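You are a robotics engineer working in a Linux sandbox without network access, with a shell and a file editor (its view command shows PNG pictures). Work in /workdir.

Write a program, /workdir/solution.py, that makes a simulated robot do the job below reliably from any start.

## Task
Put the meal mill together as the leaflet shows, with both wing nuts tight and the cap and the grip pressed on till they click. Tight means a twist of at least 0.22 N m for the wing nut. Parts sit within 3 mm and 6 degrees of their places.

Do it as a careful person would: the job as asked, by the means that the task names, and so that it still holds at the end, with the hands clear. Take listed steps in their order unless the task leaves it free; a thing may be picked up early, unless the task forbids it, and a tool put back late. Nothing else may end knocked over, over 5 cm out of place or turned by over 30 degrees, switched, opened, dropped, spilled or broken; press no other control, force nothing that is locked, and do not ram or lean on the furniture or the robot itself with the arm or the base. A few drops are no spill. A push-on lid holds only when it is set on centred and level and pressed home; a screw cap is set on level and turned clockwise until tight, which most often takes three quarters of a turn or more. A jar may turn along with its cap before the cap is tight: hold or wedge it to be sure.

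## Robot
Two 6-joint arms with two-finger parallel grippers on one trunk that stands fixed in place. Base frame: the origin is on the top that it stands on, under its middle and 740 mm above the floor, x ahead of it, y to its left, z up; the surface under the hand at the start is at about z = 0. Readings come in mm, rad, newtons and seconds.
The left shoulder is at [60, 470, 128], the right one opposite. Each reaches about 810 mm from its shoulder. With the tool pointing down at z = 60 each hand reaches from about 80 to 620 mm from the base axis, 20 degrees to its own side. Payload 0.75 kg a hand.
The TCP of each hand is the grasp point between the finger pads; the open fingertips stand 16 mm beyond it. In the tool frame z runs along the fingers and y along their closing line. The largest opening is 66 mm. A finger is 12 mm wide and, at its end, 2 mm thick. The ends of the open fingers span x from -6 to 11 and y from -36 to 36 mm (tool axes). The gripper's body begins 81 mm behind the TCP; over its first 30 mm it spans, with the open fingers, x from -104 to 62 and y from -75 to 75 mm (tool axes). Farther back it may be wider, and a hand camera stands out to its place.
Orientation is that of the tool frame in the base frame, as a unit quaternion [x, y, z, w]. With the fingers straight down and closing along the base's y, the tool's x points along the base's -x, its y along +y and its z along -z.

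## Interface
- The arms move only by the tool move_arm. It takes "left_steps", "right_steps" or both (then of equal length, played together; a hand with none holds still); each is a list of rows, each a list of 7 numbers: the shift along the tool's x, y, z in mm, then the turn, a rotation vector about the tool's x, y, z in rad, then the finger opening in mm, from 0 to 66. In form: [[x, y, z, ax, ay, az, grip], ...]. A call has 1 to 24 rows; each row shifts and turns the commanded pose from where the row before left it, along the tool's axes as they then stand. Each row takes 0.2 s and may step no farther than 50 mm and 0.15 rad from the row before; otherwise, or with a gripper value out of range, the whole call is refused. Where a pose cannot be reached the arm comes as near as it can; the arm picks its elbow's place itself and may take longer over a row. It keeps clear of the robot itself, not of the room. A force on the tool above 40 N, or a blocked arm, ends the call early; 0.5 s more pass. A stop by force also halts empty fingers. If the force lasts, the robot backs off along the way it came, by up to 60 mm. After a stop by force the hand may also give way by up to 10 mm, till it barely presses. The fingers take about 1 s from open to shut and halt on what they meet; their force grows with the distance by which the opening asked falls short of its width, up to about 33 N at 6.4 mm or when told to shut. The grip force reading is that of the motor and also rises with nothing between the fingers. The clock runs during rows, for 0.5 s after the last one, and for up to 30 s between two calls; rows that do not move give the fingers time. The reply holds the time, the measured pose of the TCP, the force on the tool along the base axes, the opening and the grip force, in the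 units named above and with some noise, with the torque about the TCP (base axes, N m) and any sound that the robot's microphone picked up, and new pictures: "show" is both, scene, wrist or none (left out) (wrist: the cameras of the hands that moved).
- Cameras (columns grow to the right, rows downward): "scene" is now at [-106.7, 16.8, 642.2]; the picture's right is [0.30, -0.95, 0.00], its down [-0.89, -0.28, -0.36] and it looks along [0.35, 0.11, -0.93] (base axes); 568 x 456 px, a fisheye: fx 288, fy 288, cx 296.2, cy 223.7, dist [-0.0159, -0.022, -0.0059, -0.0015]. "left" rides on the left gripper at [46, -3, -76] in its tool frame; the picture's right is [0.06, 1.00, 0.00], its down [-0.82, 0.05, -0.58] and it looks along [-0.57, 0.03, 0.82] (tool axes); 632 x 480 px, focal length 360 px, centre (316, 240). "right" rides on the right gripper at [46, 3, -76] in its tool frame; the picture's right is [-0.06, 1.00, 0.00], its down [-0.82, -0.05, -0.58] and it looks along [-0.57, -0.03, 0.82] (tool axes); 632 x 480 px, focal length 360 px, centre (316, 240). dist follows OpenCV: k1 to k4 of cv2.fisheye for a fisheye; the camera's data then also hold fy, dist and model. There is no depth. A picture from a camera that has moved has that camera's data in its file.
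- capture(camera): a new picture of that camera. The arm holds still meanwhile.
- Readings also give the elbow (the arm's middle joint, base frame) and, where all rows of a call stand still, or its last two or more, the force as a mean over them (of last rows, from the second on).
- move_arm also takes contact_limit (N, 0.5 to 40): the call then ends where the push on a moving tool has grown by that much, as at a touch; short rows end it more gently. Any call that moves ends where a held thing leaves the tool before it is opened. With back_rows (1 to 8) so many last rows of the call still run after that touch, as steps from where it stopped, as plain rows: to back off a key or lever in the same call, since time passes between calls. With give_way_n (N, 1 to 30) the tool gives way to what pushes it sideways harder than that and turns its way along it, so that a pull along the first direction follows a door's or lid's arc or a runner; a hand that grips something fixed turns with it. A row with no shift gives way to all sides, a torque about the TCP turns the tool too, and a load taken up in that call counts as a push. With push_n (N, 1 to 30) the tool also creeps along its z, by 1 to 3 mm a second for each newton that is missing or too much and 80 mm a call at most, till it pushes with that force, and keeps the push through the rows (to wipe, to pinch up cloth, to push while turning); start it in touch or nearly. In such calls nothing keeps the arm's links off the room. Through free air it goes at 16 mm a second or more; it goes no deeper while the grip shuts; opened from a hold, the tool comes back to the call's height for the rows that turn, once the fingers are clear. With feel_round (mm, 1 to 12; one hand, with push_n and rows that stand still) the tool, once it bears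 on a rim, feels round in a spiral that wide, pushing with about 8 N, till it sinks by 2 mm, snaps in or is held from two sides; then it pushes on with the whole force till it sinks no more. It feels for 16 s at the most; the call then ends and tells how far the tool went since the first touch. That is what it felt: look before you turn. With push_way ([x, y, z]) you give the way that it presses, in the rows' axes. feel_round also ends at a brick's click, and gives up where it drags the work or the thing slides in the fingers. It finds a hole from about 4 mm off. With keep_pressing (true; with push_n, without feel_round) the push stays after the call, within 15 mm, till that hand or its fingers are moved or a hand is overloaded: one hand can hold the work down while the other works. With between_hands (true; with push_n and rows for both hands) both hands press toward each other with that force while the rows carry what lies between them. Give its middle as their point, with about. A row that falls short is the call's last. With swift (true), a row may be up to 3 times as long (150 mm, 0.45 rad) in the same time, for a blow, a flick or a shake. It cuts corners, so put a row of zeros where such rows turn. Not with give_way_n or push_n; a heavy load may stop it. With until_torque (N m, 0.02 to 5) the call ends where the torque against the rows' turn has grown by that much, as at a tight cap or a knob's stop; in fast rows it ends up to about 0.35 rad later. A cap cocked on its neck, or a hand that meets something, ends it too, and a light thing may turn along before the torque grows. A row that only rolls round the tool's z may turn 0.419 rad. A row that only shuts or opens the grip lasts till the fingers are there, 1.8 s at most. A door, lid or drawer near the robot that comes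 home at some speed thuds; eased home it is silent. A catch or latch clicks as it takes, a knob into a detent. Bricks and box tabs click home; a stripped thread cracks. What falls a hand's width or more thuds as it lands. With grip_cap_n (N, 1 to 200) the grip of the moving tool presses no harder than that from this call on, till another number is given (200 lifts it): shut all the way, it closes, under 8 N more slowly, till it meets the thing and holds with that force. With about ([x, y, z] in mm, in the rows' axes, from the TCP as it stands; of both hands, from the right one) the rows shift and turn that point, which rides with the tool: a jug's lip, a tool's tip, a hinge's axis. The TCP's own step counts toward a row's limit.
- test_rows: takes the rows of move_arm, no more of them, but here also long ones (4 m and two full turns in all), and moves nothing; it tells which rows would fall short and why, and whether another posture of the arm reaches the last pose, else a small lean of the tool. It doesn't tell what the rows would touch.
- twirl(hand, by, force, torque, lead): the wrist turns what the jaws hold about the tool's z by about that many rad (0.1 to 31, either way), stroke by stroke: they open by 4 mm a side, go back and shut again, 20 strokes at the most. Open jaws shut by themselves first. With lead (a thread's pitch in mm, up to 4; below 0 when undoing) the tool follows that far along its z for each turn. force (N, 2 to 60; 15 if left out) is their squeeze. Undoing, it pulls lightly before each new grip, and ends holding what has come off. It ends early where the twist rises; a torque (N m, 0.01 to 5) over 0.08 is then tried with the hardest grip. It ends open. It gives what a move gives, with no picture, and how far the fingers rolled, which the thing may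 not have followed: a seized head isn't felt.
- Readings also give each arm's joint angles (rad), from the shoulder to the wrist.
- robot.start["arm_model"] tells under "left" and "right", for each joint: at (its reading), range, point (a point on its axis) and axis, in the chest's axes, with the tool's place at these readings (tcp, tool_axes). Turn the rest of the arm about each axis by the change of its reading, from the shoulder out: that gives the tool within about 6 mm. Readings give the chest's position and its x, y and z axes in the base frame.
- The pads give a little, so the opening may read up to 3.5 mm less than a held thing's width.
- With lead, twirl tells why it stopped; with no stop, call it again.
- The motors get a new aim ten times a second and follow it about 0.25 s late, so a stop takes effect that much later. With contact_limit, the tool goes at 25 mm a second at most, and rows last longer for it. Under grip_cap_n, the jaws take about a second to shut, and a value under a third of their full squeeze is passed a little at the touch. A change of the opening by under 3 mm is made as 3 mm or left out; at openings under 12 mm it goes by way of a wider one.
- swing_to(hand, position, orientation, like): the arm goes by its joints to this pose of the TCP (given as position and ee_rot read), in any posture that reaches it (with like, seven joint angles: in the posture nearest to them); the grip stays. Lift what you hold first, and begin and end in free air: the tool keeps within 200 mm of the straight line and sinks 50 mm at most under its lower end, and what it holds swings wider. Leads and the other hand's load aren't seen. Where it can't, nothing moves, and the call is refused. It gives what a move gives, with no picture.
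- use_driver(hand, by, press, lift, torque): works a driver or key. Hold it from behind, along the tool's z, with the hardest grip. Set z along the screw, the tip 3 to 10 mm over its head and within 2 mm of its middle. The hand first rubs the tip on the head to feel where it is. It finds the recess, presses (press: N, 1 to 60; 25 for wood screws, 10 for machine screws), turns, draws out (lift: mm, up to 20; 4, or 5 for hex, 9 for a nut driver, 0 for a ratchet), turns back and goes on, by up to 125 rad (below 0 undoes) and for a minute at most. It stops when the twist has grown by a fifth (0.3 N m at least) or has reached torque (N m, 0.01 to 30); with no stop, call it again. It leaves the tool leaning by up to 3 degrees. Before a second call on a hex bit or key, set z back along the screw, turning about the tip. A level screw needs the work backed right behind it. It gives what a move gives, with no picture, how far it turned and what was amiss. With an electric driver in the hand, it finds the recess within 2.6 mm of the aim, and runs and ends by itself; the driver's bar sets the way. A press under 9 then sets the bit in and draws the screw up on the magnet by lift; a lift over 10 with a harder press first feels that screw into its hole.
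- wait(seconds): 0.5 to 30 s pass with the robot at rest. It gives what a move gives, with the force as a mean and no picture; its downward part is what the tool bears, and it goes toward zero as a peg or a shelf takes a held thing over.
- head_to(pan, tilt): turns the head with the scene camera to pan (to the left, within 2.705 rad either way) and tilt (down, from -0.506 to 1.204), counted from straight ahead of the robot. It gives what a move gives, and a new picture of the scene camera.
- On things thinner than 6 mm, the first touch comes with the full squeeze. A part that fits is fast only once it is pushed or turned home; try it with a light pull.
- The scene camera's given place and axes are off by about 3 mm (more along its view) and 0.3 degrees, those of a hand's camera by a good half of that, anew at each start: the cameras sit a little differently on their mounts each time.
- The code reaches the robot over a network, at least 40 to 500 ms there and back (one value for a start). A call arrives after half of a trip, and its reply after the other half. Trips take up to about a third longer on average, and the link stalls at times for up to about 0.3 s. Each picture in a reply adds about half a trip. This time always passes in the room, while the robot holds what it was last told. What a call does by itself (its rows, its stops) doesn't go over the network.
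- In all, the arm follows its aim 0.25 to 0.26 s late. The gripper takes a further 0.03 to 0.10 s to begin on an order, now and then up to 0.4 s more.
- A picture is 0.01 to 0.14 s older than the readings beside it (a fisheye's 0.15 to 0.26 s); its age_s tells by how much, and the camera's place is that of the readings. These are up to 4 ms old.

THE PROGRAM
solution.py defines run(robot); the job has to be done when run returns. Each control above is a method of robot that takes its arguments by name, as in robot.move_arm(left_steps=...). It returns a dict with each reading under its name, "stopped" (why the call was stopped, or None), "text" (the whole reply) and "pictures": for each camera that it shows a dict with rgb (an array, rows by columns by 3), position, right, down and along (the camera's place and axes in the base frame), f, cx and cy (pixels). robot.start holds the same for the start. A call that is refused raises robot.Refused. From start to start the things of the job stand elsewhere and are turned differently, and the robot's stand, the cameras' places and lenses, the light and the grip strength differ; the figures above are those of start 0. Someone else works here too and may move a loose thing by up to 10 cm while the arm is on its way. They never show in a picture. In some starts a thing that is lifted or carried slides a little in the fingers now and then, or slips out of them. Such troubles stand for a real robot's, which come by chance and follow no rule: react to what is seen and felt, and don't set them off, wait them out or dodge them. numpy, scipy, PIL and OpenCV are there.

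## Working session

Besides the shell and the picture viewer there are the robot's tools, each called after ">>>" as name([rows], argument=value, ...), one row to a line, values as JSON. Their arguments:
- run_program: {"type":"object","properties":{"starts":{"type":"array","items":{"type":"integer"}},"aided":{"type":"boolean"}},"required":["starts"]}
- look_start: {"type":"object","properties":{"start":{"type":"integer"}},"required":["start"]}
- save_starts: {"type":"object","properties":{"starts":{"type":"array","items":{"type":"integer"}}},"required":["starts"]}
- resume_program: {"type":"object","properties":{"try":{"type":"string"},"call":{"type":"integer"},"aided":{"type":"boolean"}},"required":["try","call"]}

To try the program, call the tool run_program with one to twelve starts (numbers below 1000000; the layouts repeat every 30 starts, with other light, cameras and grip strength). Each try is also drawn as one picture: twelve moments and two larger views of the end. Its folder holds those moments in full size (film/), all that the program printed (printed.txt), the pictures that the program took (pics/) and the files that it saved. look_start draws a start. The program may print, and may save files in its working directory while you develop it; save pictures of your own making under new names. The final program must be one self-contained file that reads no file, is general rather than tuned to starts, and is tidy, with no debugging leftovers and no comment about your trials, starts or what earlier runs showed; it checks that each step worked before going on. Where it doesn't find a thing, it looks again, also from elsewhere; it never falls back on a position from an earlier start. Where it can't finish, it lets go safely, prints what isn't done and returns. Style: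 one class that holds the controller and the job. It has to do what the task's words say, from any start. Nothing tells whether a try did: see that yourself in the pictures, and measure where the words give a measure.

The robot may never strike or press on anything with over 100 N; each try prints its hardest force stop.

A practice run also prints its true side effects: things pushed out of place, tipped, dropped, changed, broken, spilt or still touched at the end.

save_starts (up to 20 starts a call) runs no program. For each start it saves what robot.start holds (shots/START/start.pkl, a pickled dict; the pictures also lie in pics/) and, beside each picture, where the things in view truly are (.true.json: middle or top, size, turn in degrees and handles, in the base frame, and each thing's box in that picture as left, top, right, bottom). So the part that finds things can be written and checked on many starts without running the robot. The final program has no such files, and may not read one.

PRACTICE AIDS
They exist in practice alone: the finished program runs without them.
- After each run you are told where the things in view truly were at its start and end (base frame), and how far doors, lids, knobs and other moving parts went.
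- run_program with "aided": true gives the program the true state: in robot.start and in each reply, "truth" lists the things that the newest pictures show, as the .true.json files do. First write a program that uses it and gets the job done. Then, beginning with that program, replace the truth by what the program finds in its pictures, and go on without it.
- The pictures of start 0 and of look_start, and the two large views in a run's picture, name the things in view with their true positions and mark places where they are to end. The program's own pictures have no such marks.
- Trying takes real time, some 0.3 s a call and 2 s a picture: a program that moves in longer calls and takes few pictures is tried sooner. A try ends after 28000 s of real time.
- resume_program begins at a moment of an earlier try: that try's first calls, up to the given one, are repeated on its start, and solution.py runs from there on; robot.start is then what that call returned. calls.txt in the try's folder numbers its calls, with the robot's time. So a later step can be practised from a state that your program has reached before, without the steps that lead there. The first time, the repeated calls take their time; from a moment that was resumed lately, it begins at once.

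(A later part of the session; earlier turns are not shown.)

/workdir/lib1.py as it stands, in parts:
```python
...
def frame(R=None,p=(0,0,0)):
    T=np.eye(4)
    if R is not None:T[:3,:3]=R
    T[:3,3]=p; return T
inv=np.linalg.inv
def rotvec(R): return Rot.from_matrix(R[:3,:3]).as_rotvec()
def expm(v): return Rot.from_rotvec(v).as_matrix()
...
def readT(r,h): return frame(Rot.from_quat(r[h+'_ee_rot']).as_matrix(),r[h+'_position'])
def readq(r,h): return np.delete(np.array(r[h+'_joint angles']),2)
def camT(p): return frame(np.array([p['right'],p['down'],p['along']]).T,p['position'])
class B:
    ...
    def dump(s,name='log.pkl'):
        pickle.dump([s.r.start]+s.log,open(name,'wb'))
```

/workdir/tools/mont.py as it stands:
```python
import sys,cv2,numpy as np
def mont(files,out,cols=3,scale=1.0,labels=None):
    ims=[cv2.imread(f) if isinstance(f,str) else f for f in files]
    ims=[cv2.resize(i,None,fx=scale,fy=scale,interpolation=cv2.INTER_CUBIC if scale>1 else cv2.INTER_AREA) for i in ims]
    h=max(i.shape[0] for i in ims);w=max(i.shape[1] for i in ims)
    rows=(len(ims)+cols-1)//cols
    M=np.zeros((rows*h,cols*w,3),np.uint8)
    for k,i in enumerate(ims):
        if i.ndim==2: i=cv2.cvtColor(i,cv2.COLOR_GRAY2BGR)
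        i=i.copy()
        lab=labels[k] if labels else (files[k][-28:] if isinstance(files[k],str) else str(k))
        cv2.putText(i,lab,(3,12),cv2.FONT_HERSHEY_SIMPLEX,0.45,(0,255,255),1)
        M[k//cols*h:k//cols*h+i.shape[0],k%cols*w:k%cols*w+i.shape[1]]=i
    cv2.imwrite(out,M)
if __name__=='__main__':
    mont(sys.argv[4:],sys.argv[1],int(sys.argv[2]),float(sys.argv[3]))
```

```bash
cd /workdir; cat > vis1.py <<'E'
from lib1 import *
from types import SimpleNamespace as NS
def circle(r,z,n=32,c=(0,0)):
    a=(np.arange(n)+0)*2*np.pi/n
    r=r*(1+(np.pi/n)**2/3)
    return np.c_[c[0]+r*np.cos(a),c[1]+r*np.sin(a),np.full(n,float(z))]
def square(w,z,n=32):
    a=np.arange(n)*2*np.pi/n
    r=w/2/np.maximum(abs(np.cos(a)),abs(np.sin(a)))
    return np.c_[r*np.cos(a),r*np.sin(a),np.full(n,float(z))]
def lathe(profile,n=32,c=(0,0)): return np.array([circle(r,z,n,c) for r,z in profile])
def prism(poly,z0,z1):
    p=np.array(poly,float);m=np.broadcast_to(p.mean(0),p.shape)
    return np.array([np.c_[a,np.full(len(p),float(z))] for a,z in((m,z0),(p,z0),(p,z1),(m,z1))])
def box(x0,x1,y0,y1,z0,z1): return prism([(x0,y0),(x1,y0),(x1,y1),(x0,y1)],z0,z1)
def disc(r,z,c=(0,0),n=24):
    "a round mark on an upward face, such as the mouth of a hole"
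    return lathe([(r,z-0.2),(r,z+0.01),(0,z+0.01)],n,c)
def placed(T,g): return g@T[:3,:3].T+T[:3,3]
def solid(*lofts):
    V=[];tri=[];E=[];N=[];o=0;P=[]
    for li,g in enumerate(lofts):
        k,n=g.shape[:2];idx=o+np.arange(k*n).reshape(k,n);nx=np.roll(idx,-1,1);gx=np.roll(g,-1,1)
        fn=np.cross(gx[1:]-g[:-1],g[1:]-gx[:-1]);fn/=np.linalg.norm(fn,axis=2,keepdims=True)+1e-12
        tri+=[np.stack([idx[:-1],nx[:-1],nx[1:]],-1).reshape(-1,3),np.stack([idx[:-1],nx[1:],idx[1:]],-1).reshape(-1,3)]
        E+=[np.stack([idx[:-1],idx[1:]],-1).reshape(-1,2),np.stack([idx[1:-1],nx[1:-1]],-1).reshape(-1,2)]
        N+=[np.stack([np.roll(fn,1,1),fn],2).reshape(-1,2,3),np.stack([fn[:-1],fn[1:]],2).reshape(-1,2,3)]
        if np.allclose(g[0],g[-1]): E.append(np.c_[idx[0],nx[0]]);N.append(np.stack([fn[-1],fn[0]],1))
        V.append(g.reshape(-1,3));o+=k*n
    V,tri,E,N=map(np.concatenate,(V,tri,E,N))
    area=np.linalg.norm(np.cross(V[tri[:,1]]-V[tri[:,0]],V[tri[:,2]]-V[tri[:,0]]),axis=1)
    cos=(N[:,0]*N[:,1]).sum(1)
    keep=(np.linalg.norm(V[E[:,0]]-V[E[:,1]],axis=1)>1e-6)&(cos<0.99999)&(np.abs(N).sum(2).min(1)>0.5)
    return NS(V=V,tri=tri[area>1e-6],E=E[keep],N=N[keep],sharp=cos[keep]<0.8)
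def view(p):
    img=cv2.GaussianBlur(p['rgb'].astype(np.float32),(0,0),0.7)
    return NS(img=img,rgb=p['rgb'],f=p['f'],c=np.array([p['cx'],p['cy']])-0.5,T=camT(p),dist=p.get('dist'))
def project(v,P):
    if v.dist is None: return P[...,:2]/P[...,2:]*v.f+v.c
    r=np.linalg.norm(P[...,:2],axis=-1,keepdims=True)+1e-9;t=np.arctan2(r,P[...,2:])
    return P[...,:2]/r*t*(1+sum(k*t**(2*i+2) for i,k in enumerate(v.dist)))*v.f+v.c
def facing(m,T):
    t=placed(T,m.V)[m.tri]
    t=t[(np.cross(t[:,1]-t[:,0],t[:,2]-t[:,0])*t[:,0]).sum(1)<0]
    return t[t[:,:,2].min(1)>1]
def hidden(P,tris,slack=0.7):
    u=P[:,:2]/P[:,2:];a=tris[:,:,:2]/tris[:,:,2:];lo,hi=a.min(1),a.max(1)
    i,j=np.nonzero((u[:,None,0]>lo[:,0])&(u[:,None,0]<hi[:,0])&(u[:,None,1]>lo[:,1])&(u[:,None,1]<hi[:,1]))
    d=a[j]-u[i,None];w=d[:,[1,2,0],0]*d[:,[2,0,1],1]-d[:,[1,2,0],1]*d[:,[2,0,1],0]
    w/=w.sum(1,keepdims=True)-1e-18
    z=1/((w/tris[j,:,2]).sum(1)+1e-12)
    out=np.zeros(len(P),bool);out[i[(w.min(1)>=0)&(z<P[i,2]-slack)]]=True
    return out
def outline(v,m,T,others=(),step=3.0):
    "visible edge points of model m at camera-frame pose T: (edge index, t)"
    eye=inv(T)[:3,3];a,b=m.V[m.E[:,0]],m.V[m.E[:,1]]
    front=(m.N*(eye-a)[:,None]).sum(2)>0
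    rim=front[:,0]!=front[:,1]
    e=np.nonzero((rim|(m.sharp&front.all(1)))&(placed(T,a)[:,2]>5)&(placed(T,b)[:,2]>5))[0]
    L=np.minimum(np.linalg.norm(project(v,placed(T,a[e]))-project(v,placed(T,b[e])),axis=1),900)/step
    cum=np.cumsum(L);s=np.arange(0.5,cum[-1] if len(cum) else 0);k=np.searchsorted(cum,s)
    t=1-(cum[k]-s)/L[k];e=e[k]
    P=placed(T,a[e]+(b[e]-a[e])*t[:,None]);u=project(v,P)
    ok=(u>3).all(1)&(u<np.array(v.img.shape[1::-1])-4).all(1)
    e,t,P=e[ok],t[ok],P[ok]
    ok=~hidden(P,np.concatenate([facing(m,T),*others]))
    e,t=e[ok],t[ok]
    return NS(p=a[e]+(b[e]-a[e])*t[:,None],d=(b[e]-a[e])/np.linalg.norm(b[e]-a[e],axis=1,keepdims=True),e=e,t=t,rim=rim[e])
def sample(v,u):
    u=u.astype(np.float32)
    return cv2.remap(v.img,u[...,0],u[...,1],cv2.INTER_LINEAR,borderMode=cv2.BORDER_REPLICATE)
def probe(v,o,T,reach):
    "edge strength along each point's normal"
    u=project(v,placed(T,o.p));t=project(v,placed(T,o.p+0.1*o.d))-u;t/=np.linalg.norm(t,axis=1,keepdims=True)+1e-12
    n=np.c_[-t[:,1],t[:,0]];s=np.arange(-reach-1,reach+1.01,0.5)
    line=u[:,None]+s[:,None]*n[:,None]
    c=sum(sample(v,line+k*t[:,None]) for k in(-1.5,0,1.5))/3
    g=np.linalg.norm(c[:,2:]-c[:,:-2],axis=2)/(0.5*(c[:,2:]+c[:,:-2]).mean(2)+40)*100
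    return u,n,s[1:-1],g
def match(v,o,T,reach):
    u,n,s,g=probe(v,o,T,reach)
    peak=(g[:,1:-1]>=g[:,:-2])&(g[:,1:-1]>g[:,2:])
    sc=peak*np.sqrt(g[:,1:-1])*np.exp(-0.5*(s[1:-1]/(0.6*reach))**2)
    k=sc.argmax(1)+1;i=np.arange(len(k));a,b,c=g[i,k-1],g[i,k],g[i,k+1]
    off=s[k]+0.25*(a-c)/np.minimum(a-2*b+c,-1e-6)
    w=np.clip((b-2.5)/8,0,1)*(sc.max(1)>0)
    return u+np.clip(off,-reach,reach)[:,None]*n,n,w
def nudge(x): return frame(expm(x[3:]),x[:3])
def fit(v,m,T,others=(),reaches=(12,8,5,3,2),sig=(10,10,10,.1,.1,.1),T0=None):
    "refine camera-frame pose T of model m; sig: prior about T0 in the model's own axes"
    T0=T if T0 is None else T0
    W=np.diag(1/np.square(sig))
    for reach in reaches:
        o=outline(v,m,T,others)
        if len(o.p)<8: return T,0,0
        goal,n,w=match(v,o,T,reach)
        for it in range(4):
            r=((project(v,placed(T,o.p))-goal)*n).sum(1)
            J=np.stack([(((project(v,placed(T@nudge(x),o.p))-goal)*n).sum(1)-r)/x.sum() for x in np.diag([.01]*3+[1e-4]*3)],1)
            c=max(0.5,reach*0.25);ww=w/(1+(r/c)**2)**2/c**2
            D=inv(T0)@T;x0=np.r_[D[:3,3],rotvec(D)]
            T=T@nudge(-np.linalg.solve(J.T@(J*ww[:,None])+W,J.T@(ww*r)+W@x0))
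    return T,(w*(abs(r)<0.8)).mean(),len(r)
def draw(v,items,s=2,crop=None,gam=0.75):
    im=cv2.resize((255*(v.rgb[:,:,::-1]/255)**gam).astype(np.uint8),None,fx=s,fy=s,interpolation=cv2.INTER_CUBIC)
    allu=[]
    for it in items:
        m,T=it[:2];o=outline(v,m,T,it[2] if len(it)>2 else (),step=6/s)
        u=project(v,placed(T,o.p));allu.append(u)
        for x,y in (u+0.5)*s-0.5: cv2.circle(im,(int(x*16),int(y*16)),10,(0,255,0),-1,cv2.LINE_AA,4)
    if crop:
        u=np.concatenate(allu)
        if len(u):
            c=((u.min(0)+u.max(0))/2*s).astype(int);x0=int(np.clip(c[0]-crop//2,0,im.shape[1]-crop));y0=int(np.clip(c[1]-crop//2,0,im.shape[0]-crop));im=im[y0:y0+crop,x0:x0+crop]
        else: im=im[:crop,:crop]
    return np.ascontiguousarray(im[::-1,::-1])
E
cat > tools/mill0.py <<'E'
import sys; sys.path[:0]=['/workdir','/workdir/tools']
from vis1 import *
from mont import mont
from scipy.optimize import least_squares
L=pickle.load(open('runs/006_start2/log.pkl','rb'))
# hand-picked points (flipped image coordinates)
k=2160/2100
def A(x,y): return (140+x*k/3,160+y*k/3)
def Bq(x,y): return (160+(x*k-1080)/2,20+y*k/2)
def C(x,y): return (140+x*k/2,60+(y*k-900)/2)
def D(x,y): return (120+(x*k-1080)/2,160+(y*k-900)/2)
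names='xf xb py pz bx by bz ay az ax tz oy oz sx sxb sy cz'.split()
x0=np.array([-75,60,78,6,48,48,70,86,70,12,210,33,44,-62,47,65,88.])
def pts(d):
    return {28:[(A(28,800),(d.xf,d.py,d.pz)),(A(1021,757),(d.xf,-d.py,d.pz)),(A(217,367),(-d.bx,d.by,d.bz)),(A(825,354),(-d.bx,-d.by,d.bz)),(A(304,153),(d.bx,d.by,d.bz)),(A(330,497),(-d.bx,d.oy,d.oz)),(A(719,487),(-d.bx,-d.oy,d.oz)),(A(254,656),(-d.bx,d.by,d.pz)),(A(786,650),(-d.bx,-d.by,d.pz)),(A(135,707),(d.sx,d.sy,d.pz+1)),(A(908,680),(d.sx,-d.sy,d.pz+1)),(A(147,243),(0,75,d.az)),(A(872,230),(0,-75,d.az))],
    25:[(Bq(1135,468),(d.xf,d.py,d.pz)),(Bq(1175,843),(d.xf,-d.py,d.pz)),(Bq(1577,709),(d.xb,-d.py,d.pz)),(Bq(1168,385),(-d.bx,d.by,d.bz)),(Bq(1204,589),(-d.bx,-d.by,d.bz)),(Bq(1529,503),(d.bx,-d.by,d.bz)),(Bq(1378,667),(-d.ax,-d.ay,d.az)),(Bq(1465,641),(d.ax,-d.ay,d.az)),(Bq(1219,777),(d.sx,-d.sy,d.pz+1)),(Bq(1519,683),(d.sxb,-d.sy,d.pz+1)),(Bq(1426,42),(0,-75,d.tz)),(Bq(1407,617),(0,-75,d.az))],
    21:[(C(149,1497),(d.xf,d.py,d.pz)),(C(562,1482),(d.xf,-d.py,d.pz)),(C(229,1156),(d.bx,d.by,d.bz)),(C(461,1149),(d.bx,-d.by,d.bz)),(C(213,1373),(-d.bx,d.by,d.bz)),(C(499,1363),(-d.bx,-d.by,d.bz)),(C(38,938),(0,75,d.tz)),(C(677,927),(0,-75,d.tz)),(C(125,1272),(-d.ax,d.ay,d.az)),(C(574,1257),(-d.ax,-d.ay,d.az)),(C(185,1457),(d.sx,d.sy,d.pz+1)),(C(523,1444),(d.sx,-d.sy,d.pz+1)),(C(350,1220),(0,0,d.cz))][:-1],
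    27:[(D(1076,1312),(d.xf,d.py,d.pz)),(D(1671,1474),(d.xf,-d.py,d.pz)),(D(1189,1086),(-d.bx,d.by,d.bz)),(D(1560,1146),(-d.bx,-d.by,d.bz)),(D(1594,992),(d.bx,-d.by,d.bz)),(D(1146,1275),(d.sx,d.sy,d.pz+1)),(D(1614,1394),(d.sx,-d.sy,d.pz+1)),(D(1634,1160),(d.sxb,-d.sy,d.pz+1)),(D(1482,1221),(-d.bx,-d.oy,d.oz))]}
V={i:view(L[i]['pictures']['right']) for i in(28,25,21,27)}
M0=frame(None,[350,-25,0])
def res(x):
    d=NS(**dict(zip(names,x)));r=[(x[:len(x0)]-x0)*0.02,[(d.pz-6)*3]]
    for n,(i,l) in enumerate(pts(d).items()):
        T=inv(V[i].T)@M0@nudge(x[len(x0)+6*n:][:6])
        r.append((project(V[i],placed(T,np.array([b for a,b in l],float)))-(np.array([631.5,479.5])-np.array([a for a,b in l]))).ravel())
    return np.concatenate(r)
s=least_squares(res,np.r_[x0,np.zeros(24)],loss='soft_l1')
print(dict(zip(names,s.x.round(1).tolist())));print(s.x[len(x0):].reshape(4,6)*[1,1,1,57.3,57.3,57.3]);print(s.fun[18:].round(1))
E
python3 tools/mill0.py
```

```text
{'xf': -74.7, 'xb': 58.1, 'py': 84.0, 'pz': 6.0, 'bx': 49.4, 'by': 50.0, 'bz': 72.3, 'ay': 86.4, 'az': 71.6, 'ax': 11.3, 'tz': 206.8, 'oy': 33.7, 'oz': 45.7, 'sx': -58.7, 'sxb': 44.1, 'sy': 70.4, 'cz': 88.0}
[[-8.97 -5.48 -0.63  0.59 -0.45 -0.66]
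 [-8.76 -9.08 -2.67 -0.36 -0.36 -0.88]
 [-8.5  -8.95 -2.63 -0.15 -0.11 -1.17]
 [-8.74 -5.73 -1.26  0.6  -0.33 -0.38]]
[ 0.5  1.6  0.  -0.4 -0.1 -0.3 -0.7  0.2  0.2  0.2 -0.3  0.2  0.9  0.5 -2.1 -3.8  0.6  0.2 -0.3 -0.3 -0.1 -0.4  0.3 -0.1  0.2  0.3  0.3  0.1  1.2  0.1  0.1  0.4 -0.   0.4 -0.6 -0.4 -0.7 -1.  -0.9
  0.6  0.6  0.1 -0.2 -0.7 -0.3  0.1  0.2 -0.1  0.3  0.2 -0.  -0.8  0.5 -0.1 -0.2  0.6  0.1  0.  -0.7  1.4 -0.1  1.2  0.4  0.2  0.1 -0.1  0.1 -4.2 -0.9 -4.9 -0.5  0.2  0.8  0.1  1.3  2.3  0.1  1.2
  0.6 -0.4  1.7 -0.2 -1.   0.1 -0.4 -0.5 -0.7  0.2  0.  -0.8 -1.9 -0.8]
```

```bash
cd /workdir; cat > tools/dimfit.py <<'E'
import sys; sys.path[:0]=['/workdir','/workdir/tools']
from vis1 import *
from mont import mont
def dimfit(make,d,views,poses,fixed=(),others=None,reaches=(4,3,2,2,1.5),prior=2.0,verbose=True):
    "views: list of view; poses: list of camera-frame poses (each free)"
    d=dict(d);d0=dict(d);names=[k for k in d if k not in fixed];nd=len(names);poses=list(poses)
    for reach in reaches:
        m=make(NS(**d));dV=[(make(NS(**{**d,k:d[k]+0.01})).V-m.V)/0.01 for k in names]
        obs=[]
        for i,(v,T) in enumerate(zip(views,poses)):
            o=outline(v,m,T,others[i] if others else (),step=2);obs.append((o,*match(v,o,T,reach)))
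        x=np.zeros(nd)
        for it in range(4):
            N=nd+6*len(views);H=np.eye(N)*1e-3;g=np.zeros(N)
            H[:nd,:nd]+=np.eye(nd)/prior**2;g[:nd]+=(x+[d[k]-d0[k] for k in names])/prior**2;rs=[]
            for i,(v,(o,goal,n,w)) in enumerate(zip(views,obs)):
                T=poses[i];E=m.E[o.e];dp=[a[E[:,0]]*(1-o.t[:,None])+a[E[:,1]]*o.t[:,None] for a in dV]
                p=o.p+sum(a*b for a,b in zip(dp,x))
                f=lambda T,p:((project(v,placed(T,p))-goal)*n).sum(1)
                r=f(T,p)
                J=np.stack([(f(T,p+0.01*a)-r)/0.01 for a in dp]+[(f(T@nudge(e),p)-r)/e.sum() for e in np.diag([.01]*3+[1e-4]*3)],1)
                c=max(0.5,reach*0.25);ww=w/(1+(r/c)**2)**2/c**2
                ix=np.r_[:nd,nd+6*i:nd+6*i+6];H[np.ix_(ix,ix)]+=J.T@(J*ww[:,None]);g[ix]+=J.T@(ww*r);rs.append((w*(abs(r)<0.6)).mean())
            s=-np.linalg.solve(H,g);x+=s[:nd]
            poses=[T@nudge(s[nd+6*i:nd+6*i+6]) for i,T in enumerate(poses)]
        for k,a in zip(names,x): d[k]+=a
    sd=np.sqrt(np.diag(np.linalg.inv(H)))[:nd]
    if verbose: print(' '.join('%s=%.2f(%.2f)'%(k,d[k],s) for k,s in zip(names,sd)));print('inl',np.round(rs,2))
    return d,poses
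E
cat > tools/mill1.py <<'E'
from dimfit import *
def arc(r0,r1,z0,z1,gap,side):
    a=np.linspace(0,1,17)[:,None];rings=[]
    for t in np.linspace(0,1,17):
        ring=[]
        for r,z in((r0,z0),(r0,z1),(r1,z1),(r1,z0)):
            g=np.arcsin(gap/r);b=g+t*(np.pi-2*g)+side*np.pi;ring.append([r*np.cos(b),r*np.sin(b),z])
        rings.append(ring)
    g=np.array(rings)[:,::-1];cap=lambda r:np.broadcast_to(r.mean(0),r.shape)[None]
    return np.concatenate([cap(g[0]),g,cap(g[-1])])[:,::-1]
def make(d):
    top=prism([(-d.bx,-d.by),(-d.ax,-d.by),(-d.ax,-d.ay),(d.ax,-d.ay),(d.ax,-d.by),(d.bb,-d.by),(d.bb,d.by),(d.ax,d.by),(d.ax,d.ay),(-d.ax,d.ay),(-d.ax,d.by),(-d.bx,d.by)],d.az,d.bz)
    L=[box(d.xf,d.xb,-d.py,d.py,0,d.pz),box(-d.bx,d.bb,-d.by,d.by,d.oz,d.bz),box(-d.bx,d.bb,d.oy,d.by,d.pz,d.oz),box(-d.bx,d.bb,-d.by,-d.oy,d.pz,d.oz),box(-d.ax,d.ax,d.by,d.ay,d.az,d.bz),box(-d.ax,d.ax,-d.ay,-d.by,d.az,d.bz)]
    L.append(lathe([(d.ro,d.bz),(d.ro,d.nz),(d.ri,d.nz),(d.ri,d.sz),(d.rs,d.sz),(d.rs,d.bz+0.1),(d.rh,d.bz+0.1),(d.rh,d.bz+0.05)]))
    L+=[arc(d.ri,d.ro,d.nz,d.cz,d.gap,s) for s in(0,1)]
    for s in(-1,1):
        L.append(lathe([(d.pr,d.bz),(d.pr,d.tz-d.tc),(d.tr,d.tz),(0,d.tz)],16,(0,s*d.post)))
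        for x in(d.sx,d.sxb): L.append(disc(d.sr,d.pz+d.sh,(x,s*d.sy),16))
    return solid(*L)
D=dict(xf=-75,xb=58,py=84,pz=6,bx=50,bb=50,by=50,bz=72,ay=86,az=48,ax=11,tz=209,oy=34,oz=46,sx=-59,sxb=44,sy=70,sr=5.5,sh=0.8,cz=95,nz=85,ro=36,ri=30,sz=78,rs=26,rh=5,gap=6,post=75,pr=5,tc=4,tr=3)
if __name__=='__main__':
    L=pickle.load(open('runs/006_start2/log.pkl','rb'))
    ids=[i for i in range(19,38) if L[i]['pictures']];V=[view(list(L[i]['pictures'].values())[0]) for i in ids]
    m=make(NS(**D));M0=frame(rz(-0.012),[341.5,-32,-1.5]);P=[]
    for v in V:
        T,q,n=fit(v,m,inv(v.T)@M0,reaches=(20,14,10,7,5,3));P.append(T)
    d,P=dimfit(make,D,V,P,fixed=('post',),reaches=(6,5,4,3,2,2,1.5),prior=4)
    for i,v,T in zip(ids,V,P):
        W=v.T@T;print(i,W[:3,3],np.degrees(rotvec(W)))
    m=make(NS(**d))
    mont([draw(V[k],[(m,P[k])],2,640) for k in(2,6,9,8,4,13)],'view/a.png',3)
    pickle.dump(d,open('mill_d.pkl','wb'))
E
python3 tools/mill1.py
```

```text
xf=-75.28(0.03) xb=59.90(0.04) py=85.26(0.02) pz=5.50(0.03) bx=50.23(0.02) bb=50.07(0.03) by=50.40(0.01) bz=73.07(0.04) ay=86.95(0.03) az=49.51(0.07) ax=11.70(0.03) tz=209.77(0.07) oy=34.19(0.03) oz=46.32(0.05) sx=-58.72(0.04) sxb=44.31(0.08) sy=70.73(0.03) sr=5.01(0.02) sh=2.41(0.06) cz=95.14(0.05) nz=87.38(0.05) ro=37.52(0.01) ri=29.86(0.02) sz=79.27(0.05) rs=24.22(0.03) rh=4.85(0.04) gap=6.31(0.03) pr=3.90(0.01) tc=2.39(0.13) tr=2.88(0.03)
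inl [0.55 0.54 0.57 0.57 0.56 0.59 0.52 0.45 0.58 0.59 0.65 0.54 0.15 0.19 0.17 0.24 0.44 0.15]
19 [343.92 -35.05  -5.98] [-0.63 -0.42 -1.2 ]
20 [342.58 -34.87  -4.6 ] [-0.58 -0.43 -1.22]
21 [341.46 -34.12  -3.91] [-0.41 -0.46 -1.28]
22 [340.64 -33.79  -3.65] [-0.12 -0.43 -1.27]
23 [342.97 -34.11  -5.95] [-0.62 -0.33 -1.22]
24 [341.73 -33.14  -6.66] [-0.8   0.03 -0.99]
25 [341.36 -32.95  -5.4 ] [-0.51 -0.07 -1.01]
26 [341.13 -30.49  -4.23] [-0.07  0.04 -0.9 ]
27 [341.36 -30.44  -2.52] [ 0.21  0.05 -0.84]
28 [341.38 -30.72  -2.06] [ 0.4  -0.04 -0.81]
29 [341.68 -33.95  -3.85] [-0.21 -0.34 -1.23]
30 [343.62 -35.33  -5.67] [-0.59 -0.51 -1.21]
32 [341.82 -24.98  -4.75] [2.13 0.71 0.53]
33 [345.98 -27.13   3.55] [ 1.45 -1.29 -0.12]
34 [346.01 -45.34 -10.5 ] [-1.35 -0.04  0.69]
35 [343.19 -42.82  -8.17] [-2.15 -0.4   1.2 ]
36 [351.6  -25.82  -4.53] [ 2.45 -3.26 -0.12]
37 [342.45 -24.69  -3.58] [1.92 0.12 0.88]
```

View /workdir/view/a.png

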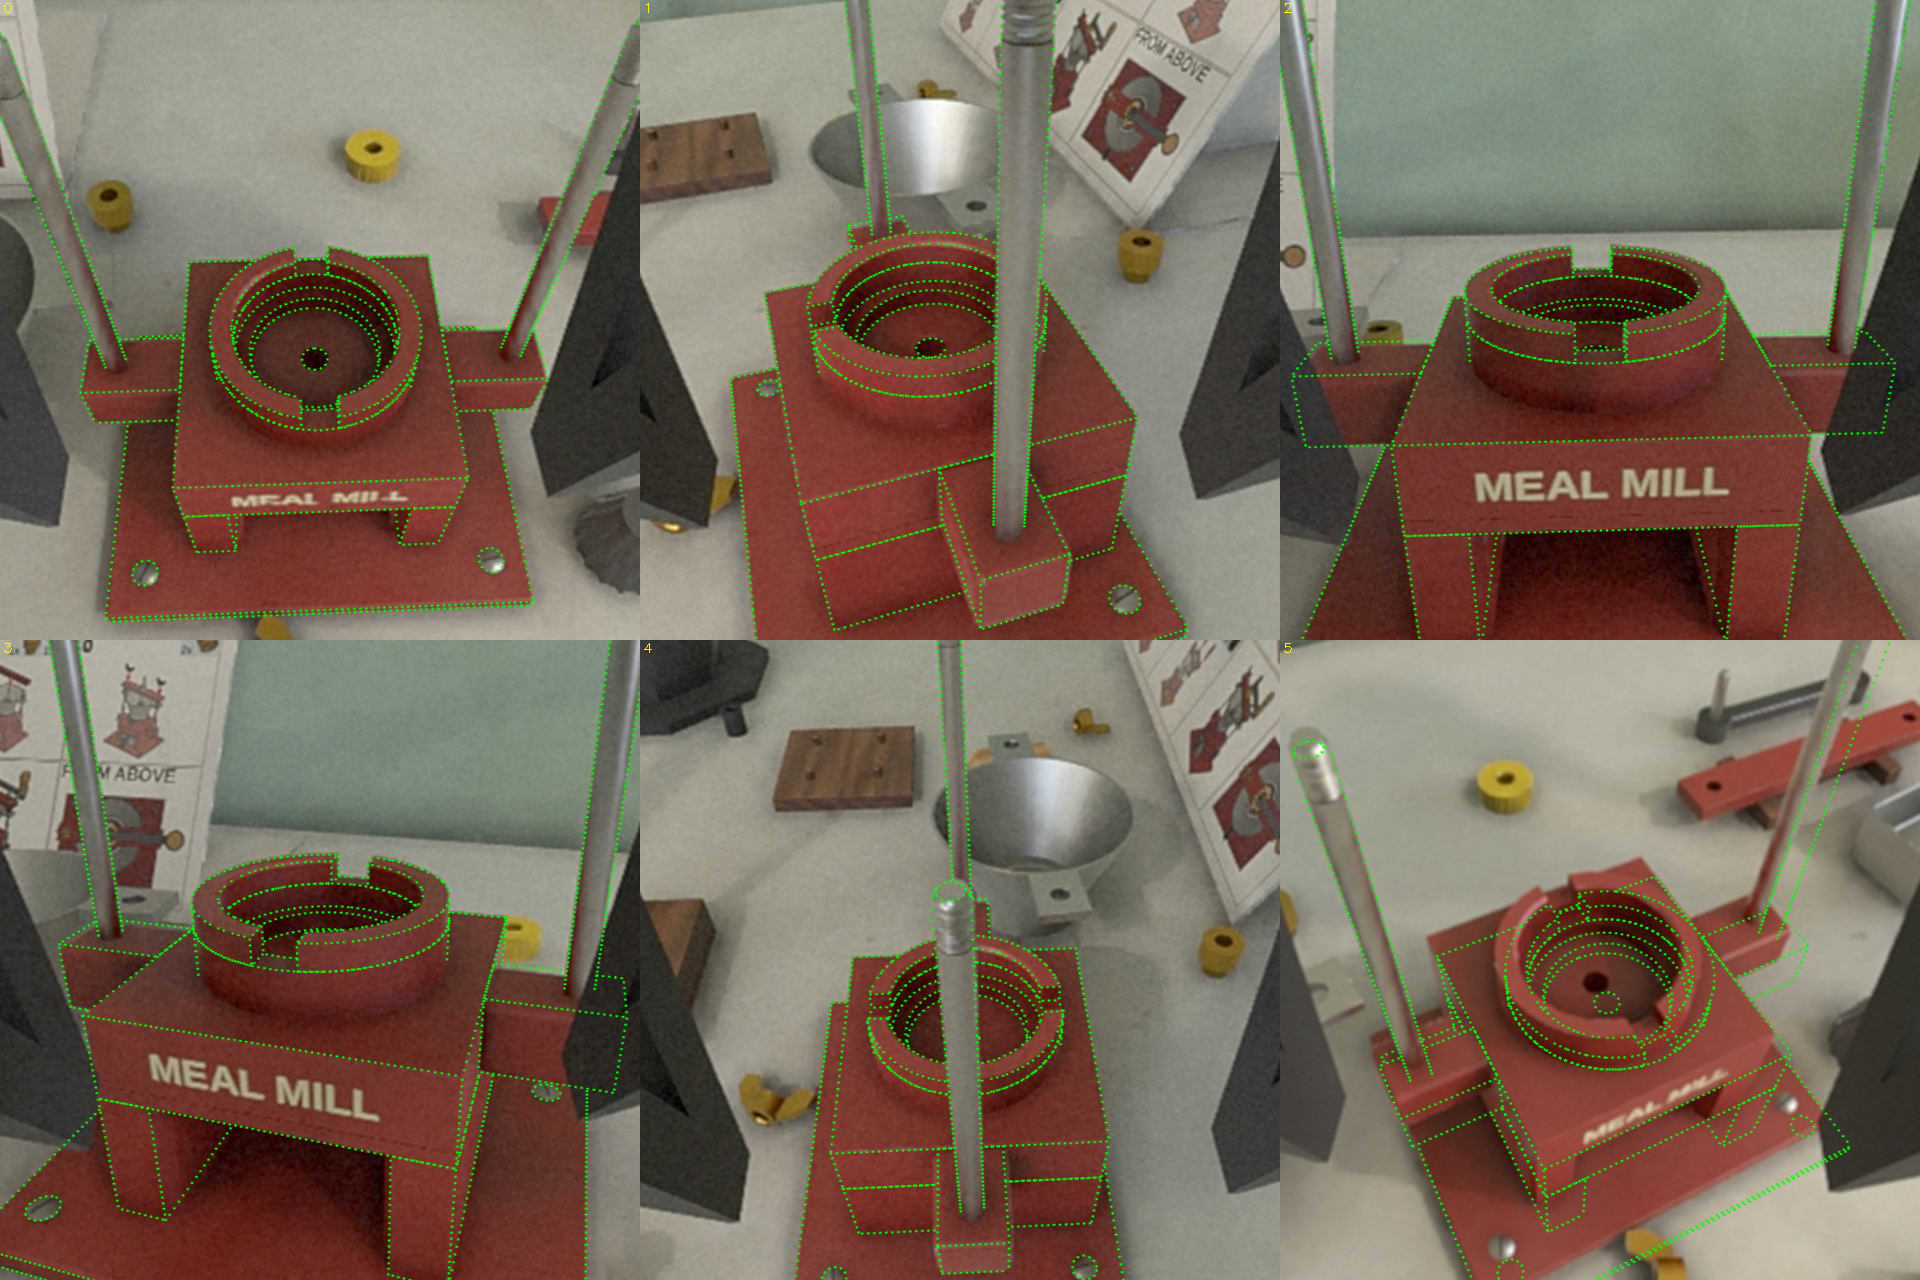

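```bash
cd /workdir; python3 - <<'E'
import sys; sys.path[:0]=['/workdir','/workdir/tools']
from vis1 import *
from mont import mont
L=pickle.load(open('runs/006_start2/log.pkl','rb'))
def g(p,x0,y0,w,h,s):
    im=(255*(p['rgb'][::-1,::-1,::-1]/255)**0.6).astype(np.uint8)
    c=cv2.resize(im[y0:y0+h,x0:x0+w],None,fx=s,fy=s,interpolation=cv2.INTER_CUBIC)
    for x in range(x0,x0+w,20):
        cv2.line(c,((x-x0)*s,0),((x-x0)*s,8),(255,255,0));cv2.putText(c,str(x),((x-x0)*s,22),0,0.35,(255,255,0))
    for y in range(y0,y0+h,20):
        cv2.line(c,(0,(y-y0)*s),(8,(y-y0)*s),(255,255,0));cv2.putText(c,str(y),(10,(y-y0)*s+4),0,0.35,(255,255,0))
    return c
mont([g(L[8]['pictures']['right'],200,140,200,180,4),g(L[4]['pictures']['right'],180,140,200,180,4)],'view/a.png',2)
for i in (8,4):
    v=view(L[i]['pictures']['right']);T=inv(v.T)@readT(L[i],'left')
    print(T[:3,3],[np.array([631.5,479.5])-project(v,placed(T,np.array(p,float))) for p in((0,0,16),(0,35,16),(0,-35,16),(0,0,-81),(62,0,-81),(-104,0,-111),(0,75,-81),(0,0,-200))])
E
```

```text
Traceback (most recent call last):
  File "<stdin>", line 15, in <module>
  File "/workdir/lib1.py", line 44, in readT
    def readT(r,h): return frame(Rot.from_quat(r[h+'_ee_rot']).as_matrix(),r[h+'_position'])
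                                               ~^^^^^^^^^^^^^
KeyError: 'left_ee_rot'
```

View /workdir/view/a.png

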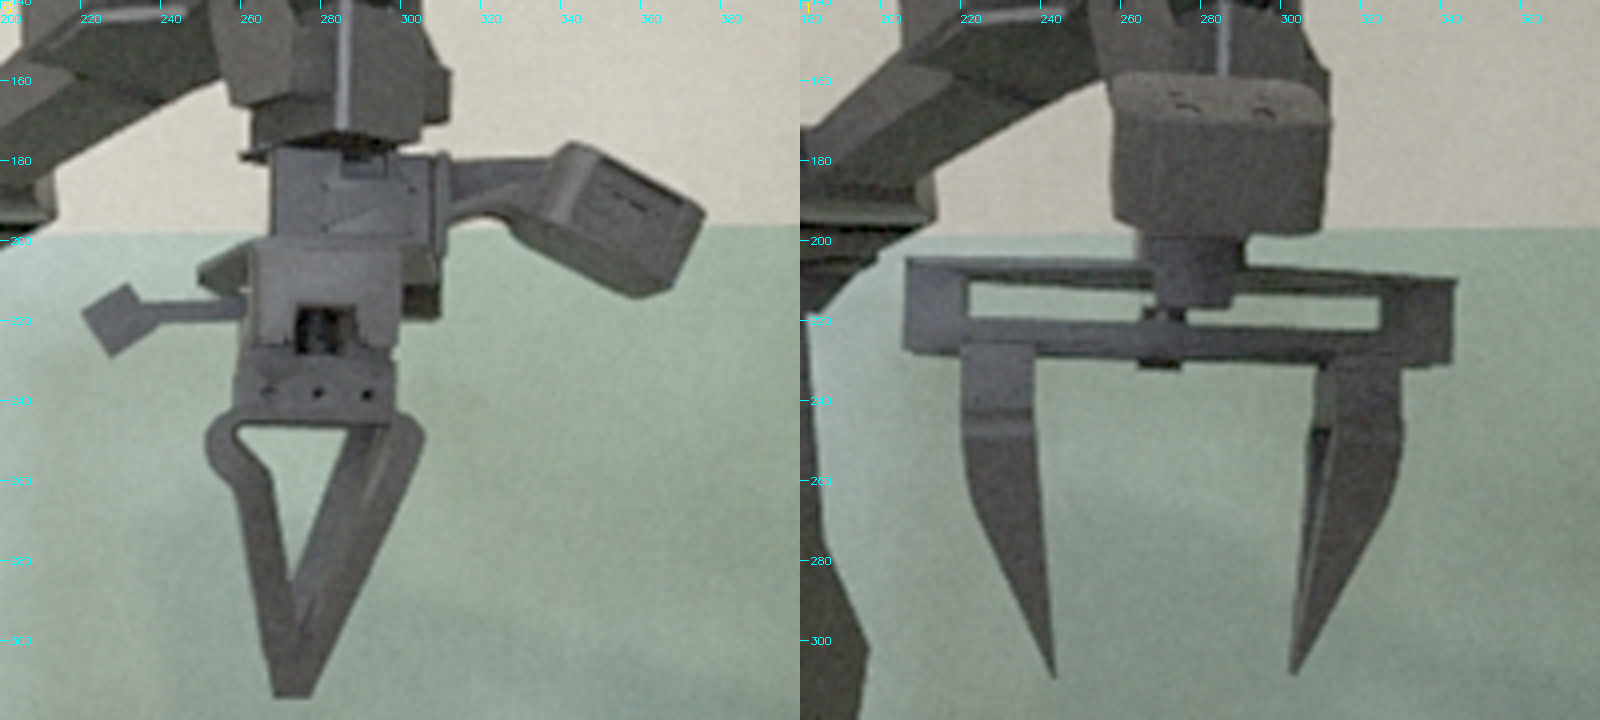

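```bash
cd /workdir; cat >> vis1.py <<'E'
def fingers(opening,grow=1.0):
    out=[]
    for s in(-1,1):
        rings=[]
        for z,x0,x1,y0,y1 in((-74,-20,20,5,22),(-54,-28,25,4,21),(-44,-26,27,3,21),(-34,-21,21,2.5,19),(16,-2,9,0,1.5)):
            y0,y1=sorted((s*(opening/2+y0),s*(opening/2+y1)))
            rings.append(box(x0-grow,x1+grow,y0-grow,y1+grow,0,z+(grow if z>0 else 0))[2])
        g=np.array(rings);cap=lambda r:np.broadcast_to(r.mean(0),r.shape)[None]
        out.append(np.concatenate([cap(g[0]),g,cap(g[-1])]))
    return solid(*out)
def slopes(v):
    if not hasattr(v,'grad'):
        gx=cv2.Sobel(v.img,cv2.CV_32F,1,0)/8;gy=cv2.Sobel(v.img,cv2.CV_32F,0,1)/8;k=100/(v.img.mean(2)+40)
        xx,xy,yy=(gx*gx).sum(2),(gx*gy).sum(2),(gy*gy).sum(2)
        mag=np.sqrt(xx+yy)*k;w=np.clip((mag-2.5)/10,0,1)/(np.hypot(xx-yy,2*xy)+1e-6)
        v.grad=cv2.GaussianBlur(np.dstack([(xx-yy)*w,2*xy*w]),(0,0),1.0)
    return v.grad
def slide(v,m,T,others=(),reach=30):
    "turn the camera so that the model's edges lie best on the picture's"
    o=outline(v,m,T,others,step=4)
    if len(o.p)<8: return T,0
    u=project(v,placed(T,o.p));t=project(v,placed(T,o.p+0.1*o.d))-u;t/=np.linalg.norm(t,axis=1,keepdims=True)+1e-12
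    G=cv2.copyMakeBorder(slopes(v),reach,reach,reach,reach,cv2.BORDER_CONSTANT);S=0
    for (x,y),d in zip(np.round(u).astype(int),np.c_[t[:,1]**2-t[:,0]**2,-2*t[:,0]*t[:,1]].astype(np.float32)):
        S=S+G[y:y+2*reach+1,x:x+2*reach+1]@d
    y,x=np.unravel_index(S.argmax(),S.shape)
    a=np.r_[(u.mean(0)-v.c)/v.f,1];b=a+np.array([x-reach,y-reach,0])/v.f
    return frame(expm(np.cross(a,b)/np.linalg.norm(a)/np.linalg.norm(b)))@T,S.max()/len(u)
E
cat > tools/mill2.py <<'E'
from mill1 import *
L=pickle.load(open('runs/006_start2/log.pkl','rb'))
ims=[]
for i,h in((19,'right'),(13,'left'),(15,'left')):
    v=view(L[i]['pictures'][h]);ims.append(draw(v,[(fingers(L[i][h+'_opening'],0),inv(v.T)@readT(L[i],h))],1))
d=pickle.load(open('mill_d.pkl','rb'));m=make(NS(**d));M0=frame(rz(-0.012),[341.5,-32,-1.5])
for i in range(32,38):
    h='left';v=view(L[i]['pictures'][h]);fm=[facing(fingers(66),inv(v.T)@readT(L[i],h))]
    t0=time.time();T,s=slide(v,m,inv(v.T)@M0,fm,45);t1=time.time()
    T,q,n=fit(v,m,T,fm,reaches=(12,8,5,3,2));W=v.T@T;print(i,s,q,n,W[:3,3],np.degrees(rotvec(W)),t1-t0,time.time()-t1)
    if i<35: ims.append(draw(v,[(m,T,fm)],1))
mont(ims,'view/a.png',3)
E
python3 tools/mill2.py
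```

```text
32 0.40441123 0.575388 1236 [361.86 -24.28  -0.38] [ 1.93 -3.73  0.9 ] 0.048625946044921875 0.09269332885742188
33 0.38922513 0.56493056 1432 [358.3  -26.59   5.28] [ 1.69 -3.7   0.91] 0.04995083808898926 0.0994570255279541
34 0.2871528 0.53511685 1122 [355.47 -22.2   -7.54] [ 2.74 -3.18  0.41] 0.04869246482849121 0.0864255428314209
35 0.39308047 0.49367186 1275 [352.05 -21.24 -13.89] [ 3.21 -2.66  0.66] 0.0468297004699707 0.09229326248168945
36 0.27066538 0.46916422 1292 [351.49 -25.73  -4.52] [ 2.47 -3.09 -0.27] 0.04622173309326172 0.10194802284240723
37 0.41468242 0.57632697 1228 [361.83 -24.05  -0.13] [ 1.95 -3.69  1.03] 0.044257402420043945 0.08653473854064941
```

View /workdir/view/a.png

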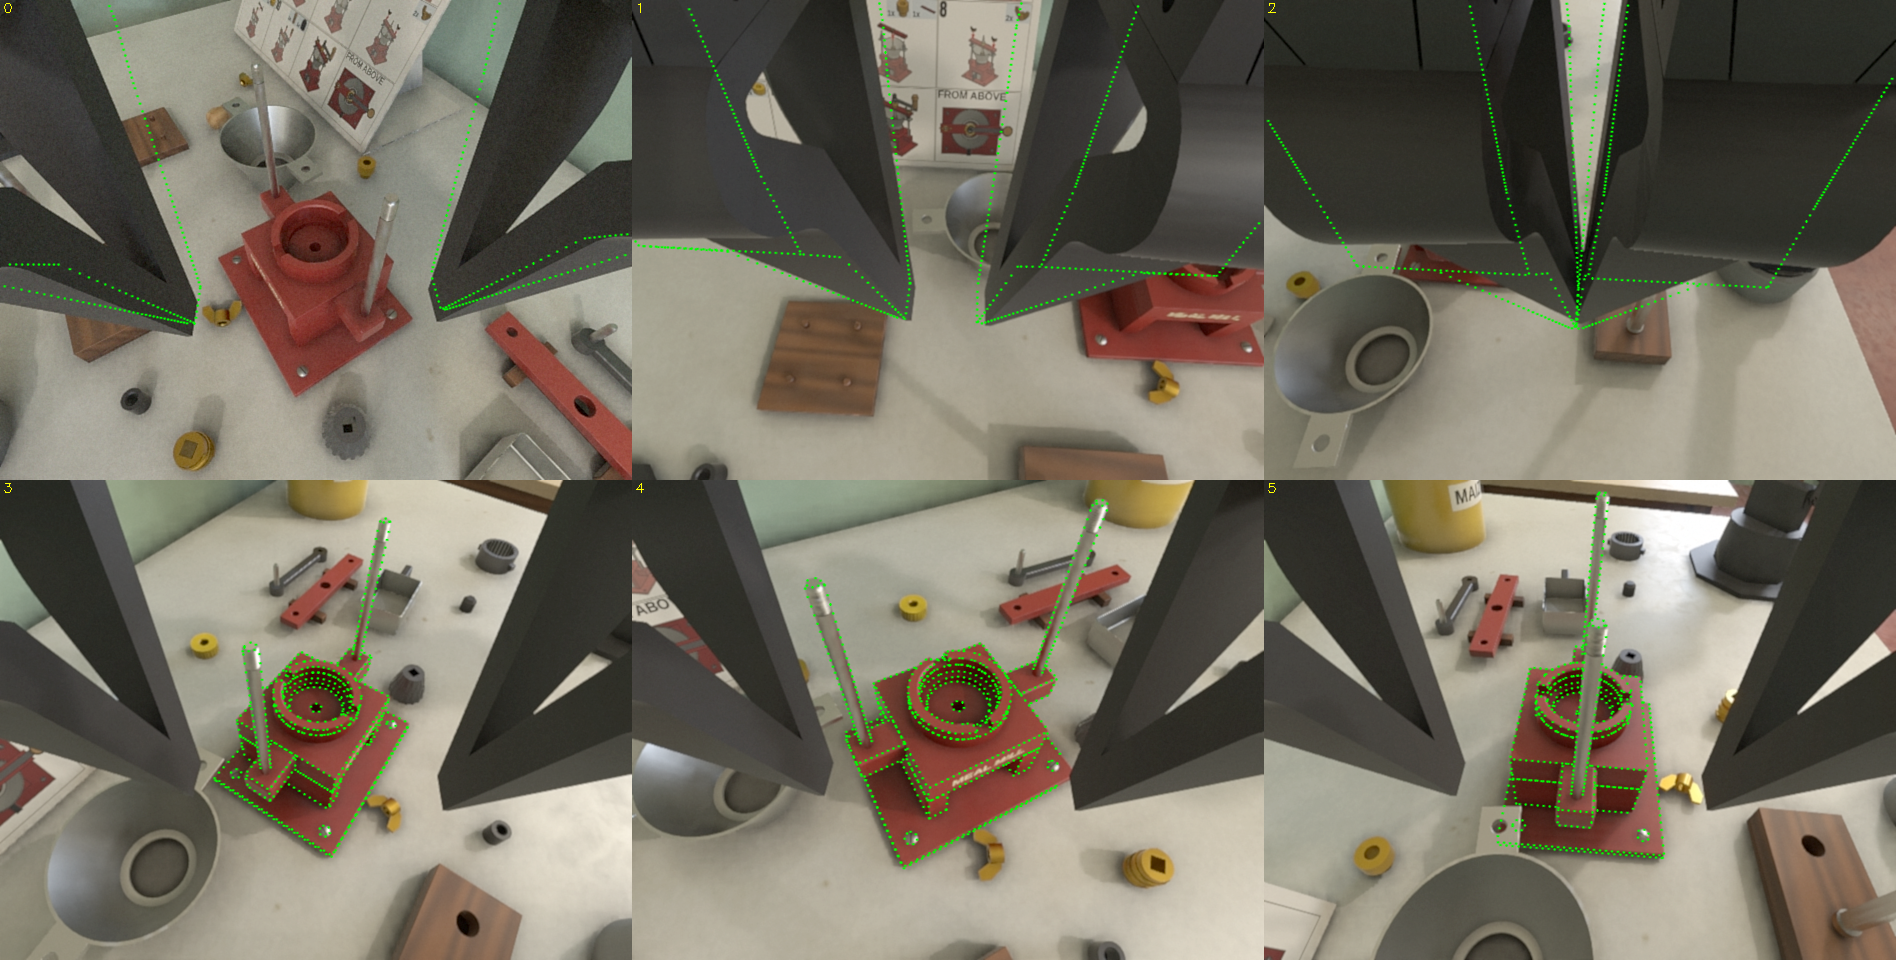

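```bash
cd /workdir; cat > tools/ramp2.py <<'E'
from mill1 import *
L=pickle.load(open('runs/007_start2/log.pkl','rb'))
d=pickle.load(open('mill_d.pkl','rb'));m=make(NS(**d));M0=frame(rz(-0.022),[341.5,-34,-4])
h='right';S=[r for r in L if r.get('tag')=='ramp' and r['pictures']]
C=None;out=[]
for r in S:
    v=view(r['pictures'][h]);C=inv(readT(r,h))@v.T if C is None else C
    fm=[facing(fingers(66,2),inv(C))]
    T,q,n=fit(v,m,inv(v.T)@M0,fm,reaches=(8,4,2,2))
    out.append((r['j'],ik(h,r['cmd']),readq(r,h),ik(h,M0@inv(T)@inv(C))))
pickle.dump(out,open('ramp_out.pkl','wb'))
for j in range(6):
    qc,qm,qt=[np.array([o[k] for o in out if o[0]==j]) for k in(1,2,3)]
    e=(qt-qm).mean(0)
    print(j,'cmd',' '.join('%5.1f'%v for v in (qc[:,j]-qc[0,j])*1e3))
    print(j,'mea',' '.join('%5.1f'%v for v in (qm[:,j]-qc[0,j])*1e3))
    print(j,'t-m',' '.join('%5.1f'%v for v in (qt-qm)[:,j]*1e3))
    print('   mean',e*1e3,'sd',(qt-qm).std(0)*1e3)
E
python3 tools/ramp2.py
```

```text
0 cmd   0.0   4.0   8.0  12.0  16.0  20.0  24.0  20.0  16.0  12.0   8.0   4.0   0.0  -4.0  -8.0 -12.0 -16.0 -12.0  -8.0  -4.0   0.0   4.0   8.0
0 mea  -5.6   1.4   6.4  10.4  15.4  15.4  19.4  19.4  19.4  19.4  19.4  15.4  10.4   1.4  -1.6  -3.6  -7.6  -7.6  -7.6  -5.6  -0.6   3.4   6.4
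0 t-m  -6.8  -7.4  -5.5  -7.1  -7.4  -6.6  -7.1  -6.5  -6.5  -6.4  -7.3  -6.8  -6.7  -6.8  -4.8  -6.2  -5.8  -5.8  -4.8  -6.8  -7.2  -6.6  -8.3
   mean [-6.57 -8.15  9.17  9.4  -7.6  -0.95] sd [0.81 1.24 2.05 1.07 1.78 1.41]
1 cmd   0.0   4.0   8.0  12.0  16.0  20.0  24.0  20.0  16.0  12.0   8.0   4.0   0.0  -4.0  -8.0 -12.0 -16.0 -12.0  -8.0  -4.0   0.0   4.0   8.0
1 mea   1.1   3.1   5.1  12.1  14.1  19.1  19.1  21.1  21.1  21.1  21.1  19.1  19.1  19.1  14.1  12.1   7.1   5.1   5.1   5.1   5.1   5.1   7.1
1 t-m  -6.8  -6.2 -10.2  -7.0  -8.9  -7.5  -9.2  -9.3 -11.6  -8.9 -10.0  -7.9  -8.0  -7.5  -6.6  -9.1  -9.0  -7.7  -6.2  -8.6  -7.3 -11.5  -6.4
   mean [-6.46 -8.31  9.64  9.95 -8.   -1.6 ] sd [0.88 1.53 2.18 0.94 1.8  1.26]
2 cmd   0.0   4.0   8.0  12.0  16.0  20.0  24.0  20.0  16.0  12.0   8.0   4.0   0.0  -4.0  -8.0 -12.0 -16.0 -12.0  -8.0  -4.0   0.0   4.0   8.0
2 mea  -1.6  -1.6   1.4   5.4  12.4  17.4  24.4  26.4  21.4  15.4   8.4   7.4   1.4  -5.6  -5.6 -12.6 -13.6 -13.6 -13.6  -8.6  -6.6   0.4   5.4
2 t-m   8.0   7.3   9.6   7.8   6.9   7.9  10.3   6.9   7.5   8.1   9.0  10.8   8.8   8.8  10.2   9.9  10.5  13.2  11.2   7.3   5.1  10.4  12.6
   mean [-6.65 -7.6   9.05 10.59 -7.71 -1.28] sd [0.64 1.34 1.9  1.06 1.41 1.32]
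3 cmd   0.0   4.0   8.0  12.0  16.0  20.0  24.0  20.0  16.0  12.0   8.0   4.0   0.0  -4.0  -8.0 -12.0 -16.0 -12.0  -8.0  -4.0   0.0   4.0   8.0
3 mea  -7.0  -7.0  -2.0  -2.0   6.0   6.0  12.0  12.0  10.0  10.0   1.0   1.0  -7.0  -7.0  -7.0 -18.0 -18.0 -18.0 -18.0 -13.0 -13.0  -6.0  -1.0
3 t-m   9.5   9.7  10.6  10.1   9.4  11.7  10.9  11.5  11.4  11.0  10.7  10.7   9.2   9.1   8.8  10.5  10.1   9.8  10.3  11.3  11.3   9.9  11.4
   mean [-7.58 -8.11  9.39 10.38 -8.3  -1.89] sd [0.41 1.55 1.95 0.84 1.66 1.08]
4 cmd   0.0   4.0   8.0  12.0  16.0  20.0  24.0  20.0  16.0  12.0   8.0   4.0   0.0  -4.0  -8.0 -12.0 -16.0 -12.0  -8.0  -4.0   0.0   4.0   8.0
4 mea   1.9   0.9   8.9  12.9  17.9  17.9  19.9  20.9  20.9  17.9  15.9   5.9   5.9   3.9   0.9 -12.1 -12.1 -12.1 -13.1  -3.1   0.9   3.9   3.9
4 t-m  -9.9  -8.0  -7.7  -6.5  -7.8  -8.4  -6.5  -6.5  -7.9  -7.7  -7.5  -7.6  -7.5  -8.3  -6.8  -7.1  -6.3  -8.6  -8.9 -11.1 -13.4  -6.3  -7.2
   mean [-7.46 -7.72  8.84 10.74 -7.98 -2.25] sd [0.33 1.   1.58 0.53 1.62 0.82]
5 cmd   0.0   4.0   8.0  12.0  16.0  20.0  24.0  20.0  16.0  12.0   8.0   4.0   0.0  -4.0  -8.0 -12.0 -16.0 -12.0  -8.0  -4.0   0.0   4.0   8.0
5 mea  -4.0  -0.0   2.0   2.0  16.0  16.0  16.0  16.0  16.0  16.0  14.0  14.0  14.0   3.0  -0.0  -2.0  -4.0  -4.0  -4.0  -4.0  -4.0  -0.0   2.0
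5 t-m  -1.8  -2.9  -2.8  -2.2  -3.6  -3.5  -3.6  -2.3  -2.7  -1.8  -2.4  -1.6  -2.7  -2.2  -2.0  -2.0  -1.7  -2.2  -2.8  -2.5  -2.4  -2.7  -2.9
   mean [-7.54 -7.09  8.12 11.09 -7.08 -2.48] sd [0.3  0.47 0.99 0.54 1.05 0.57]
```

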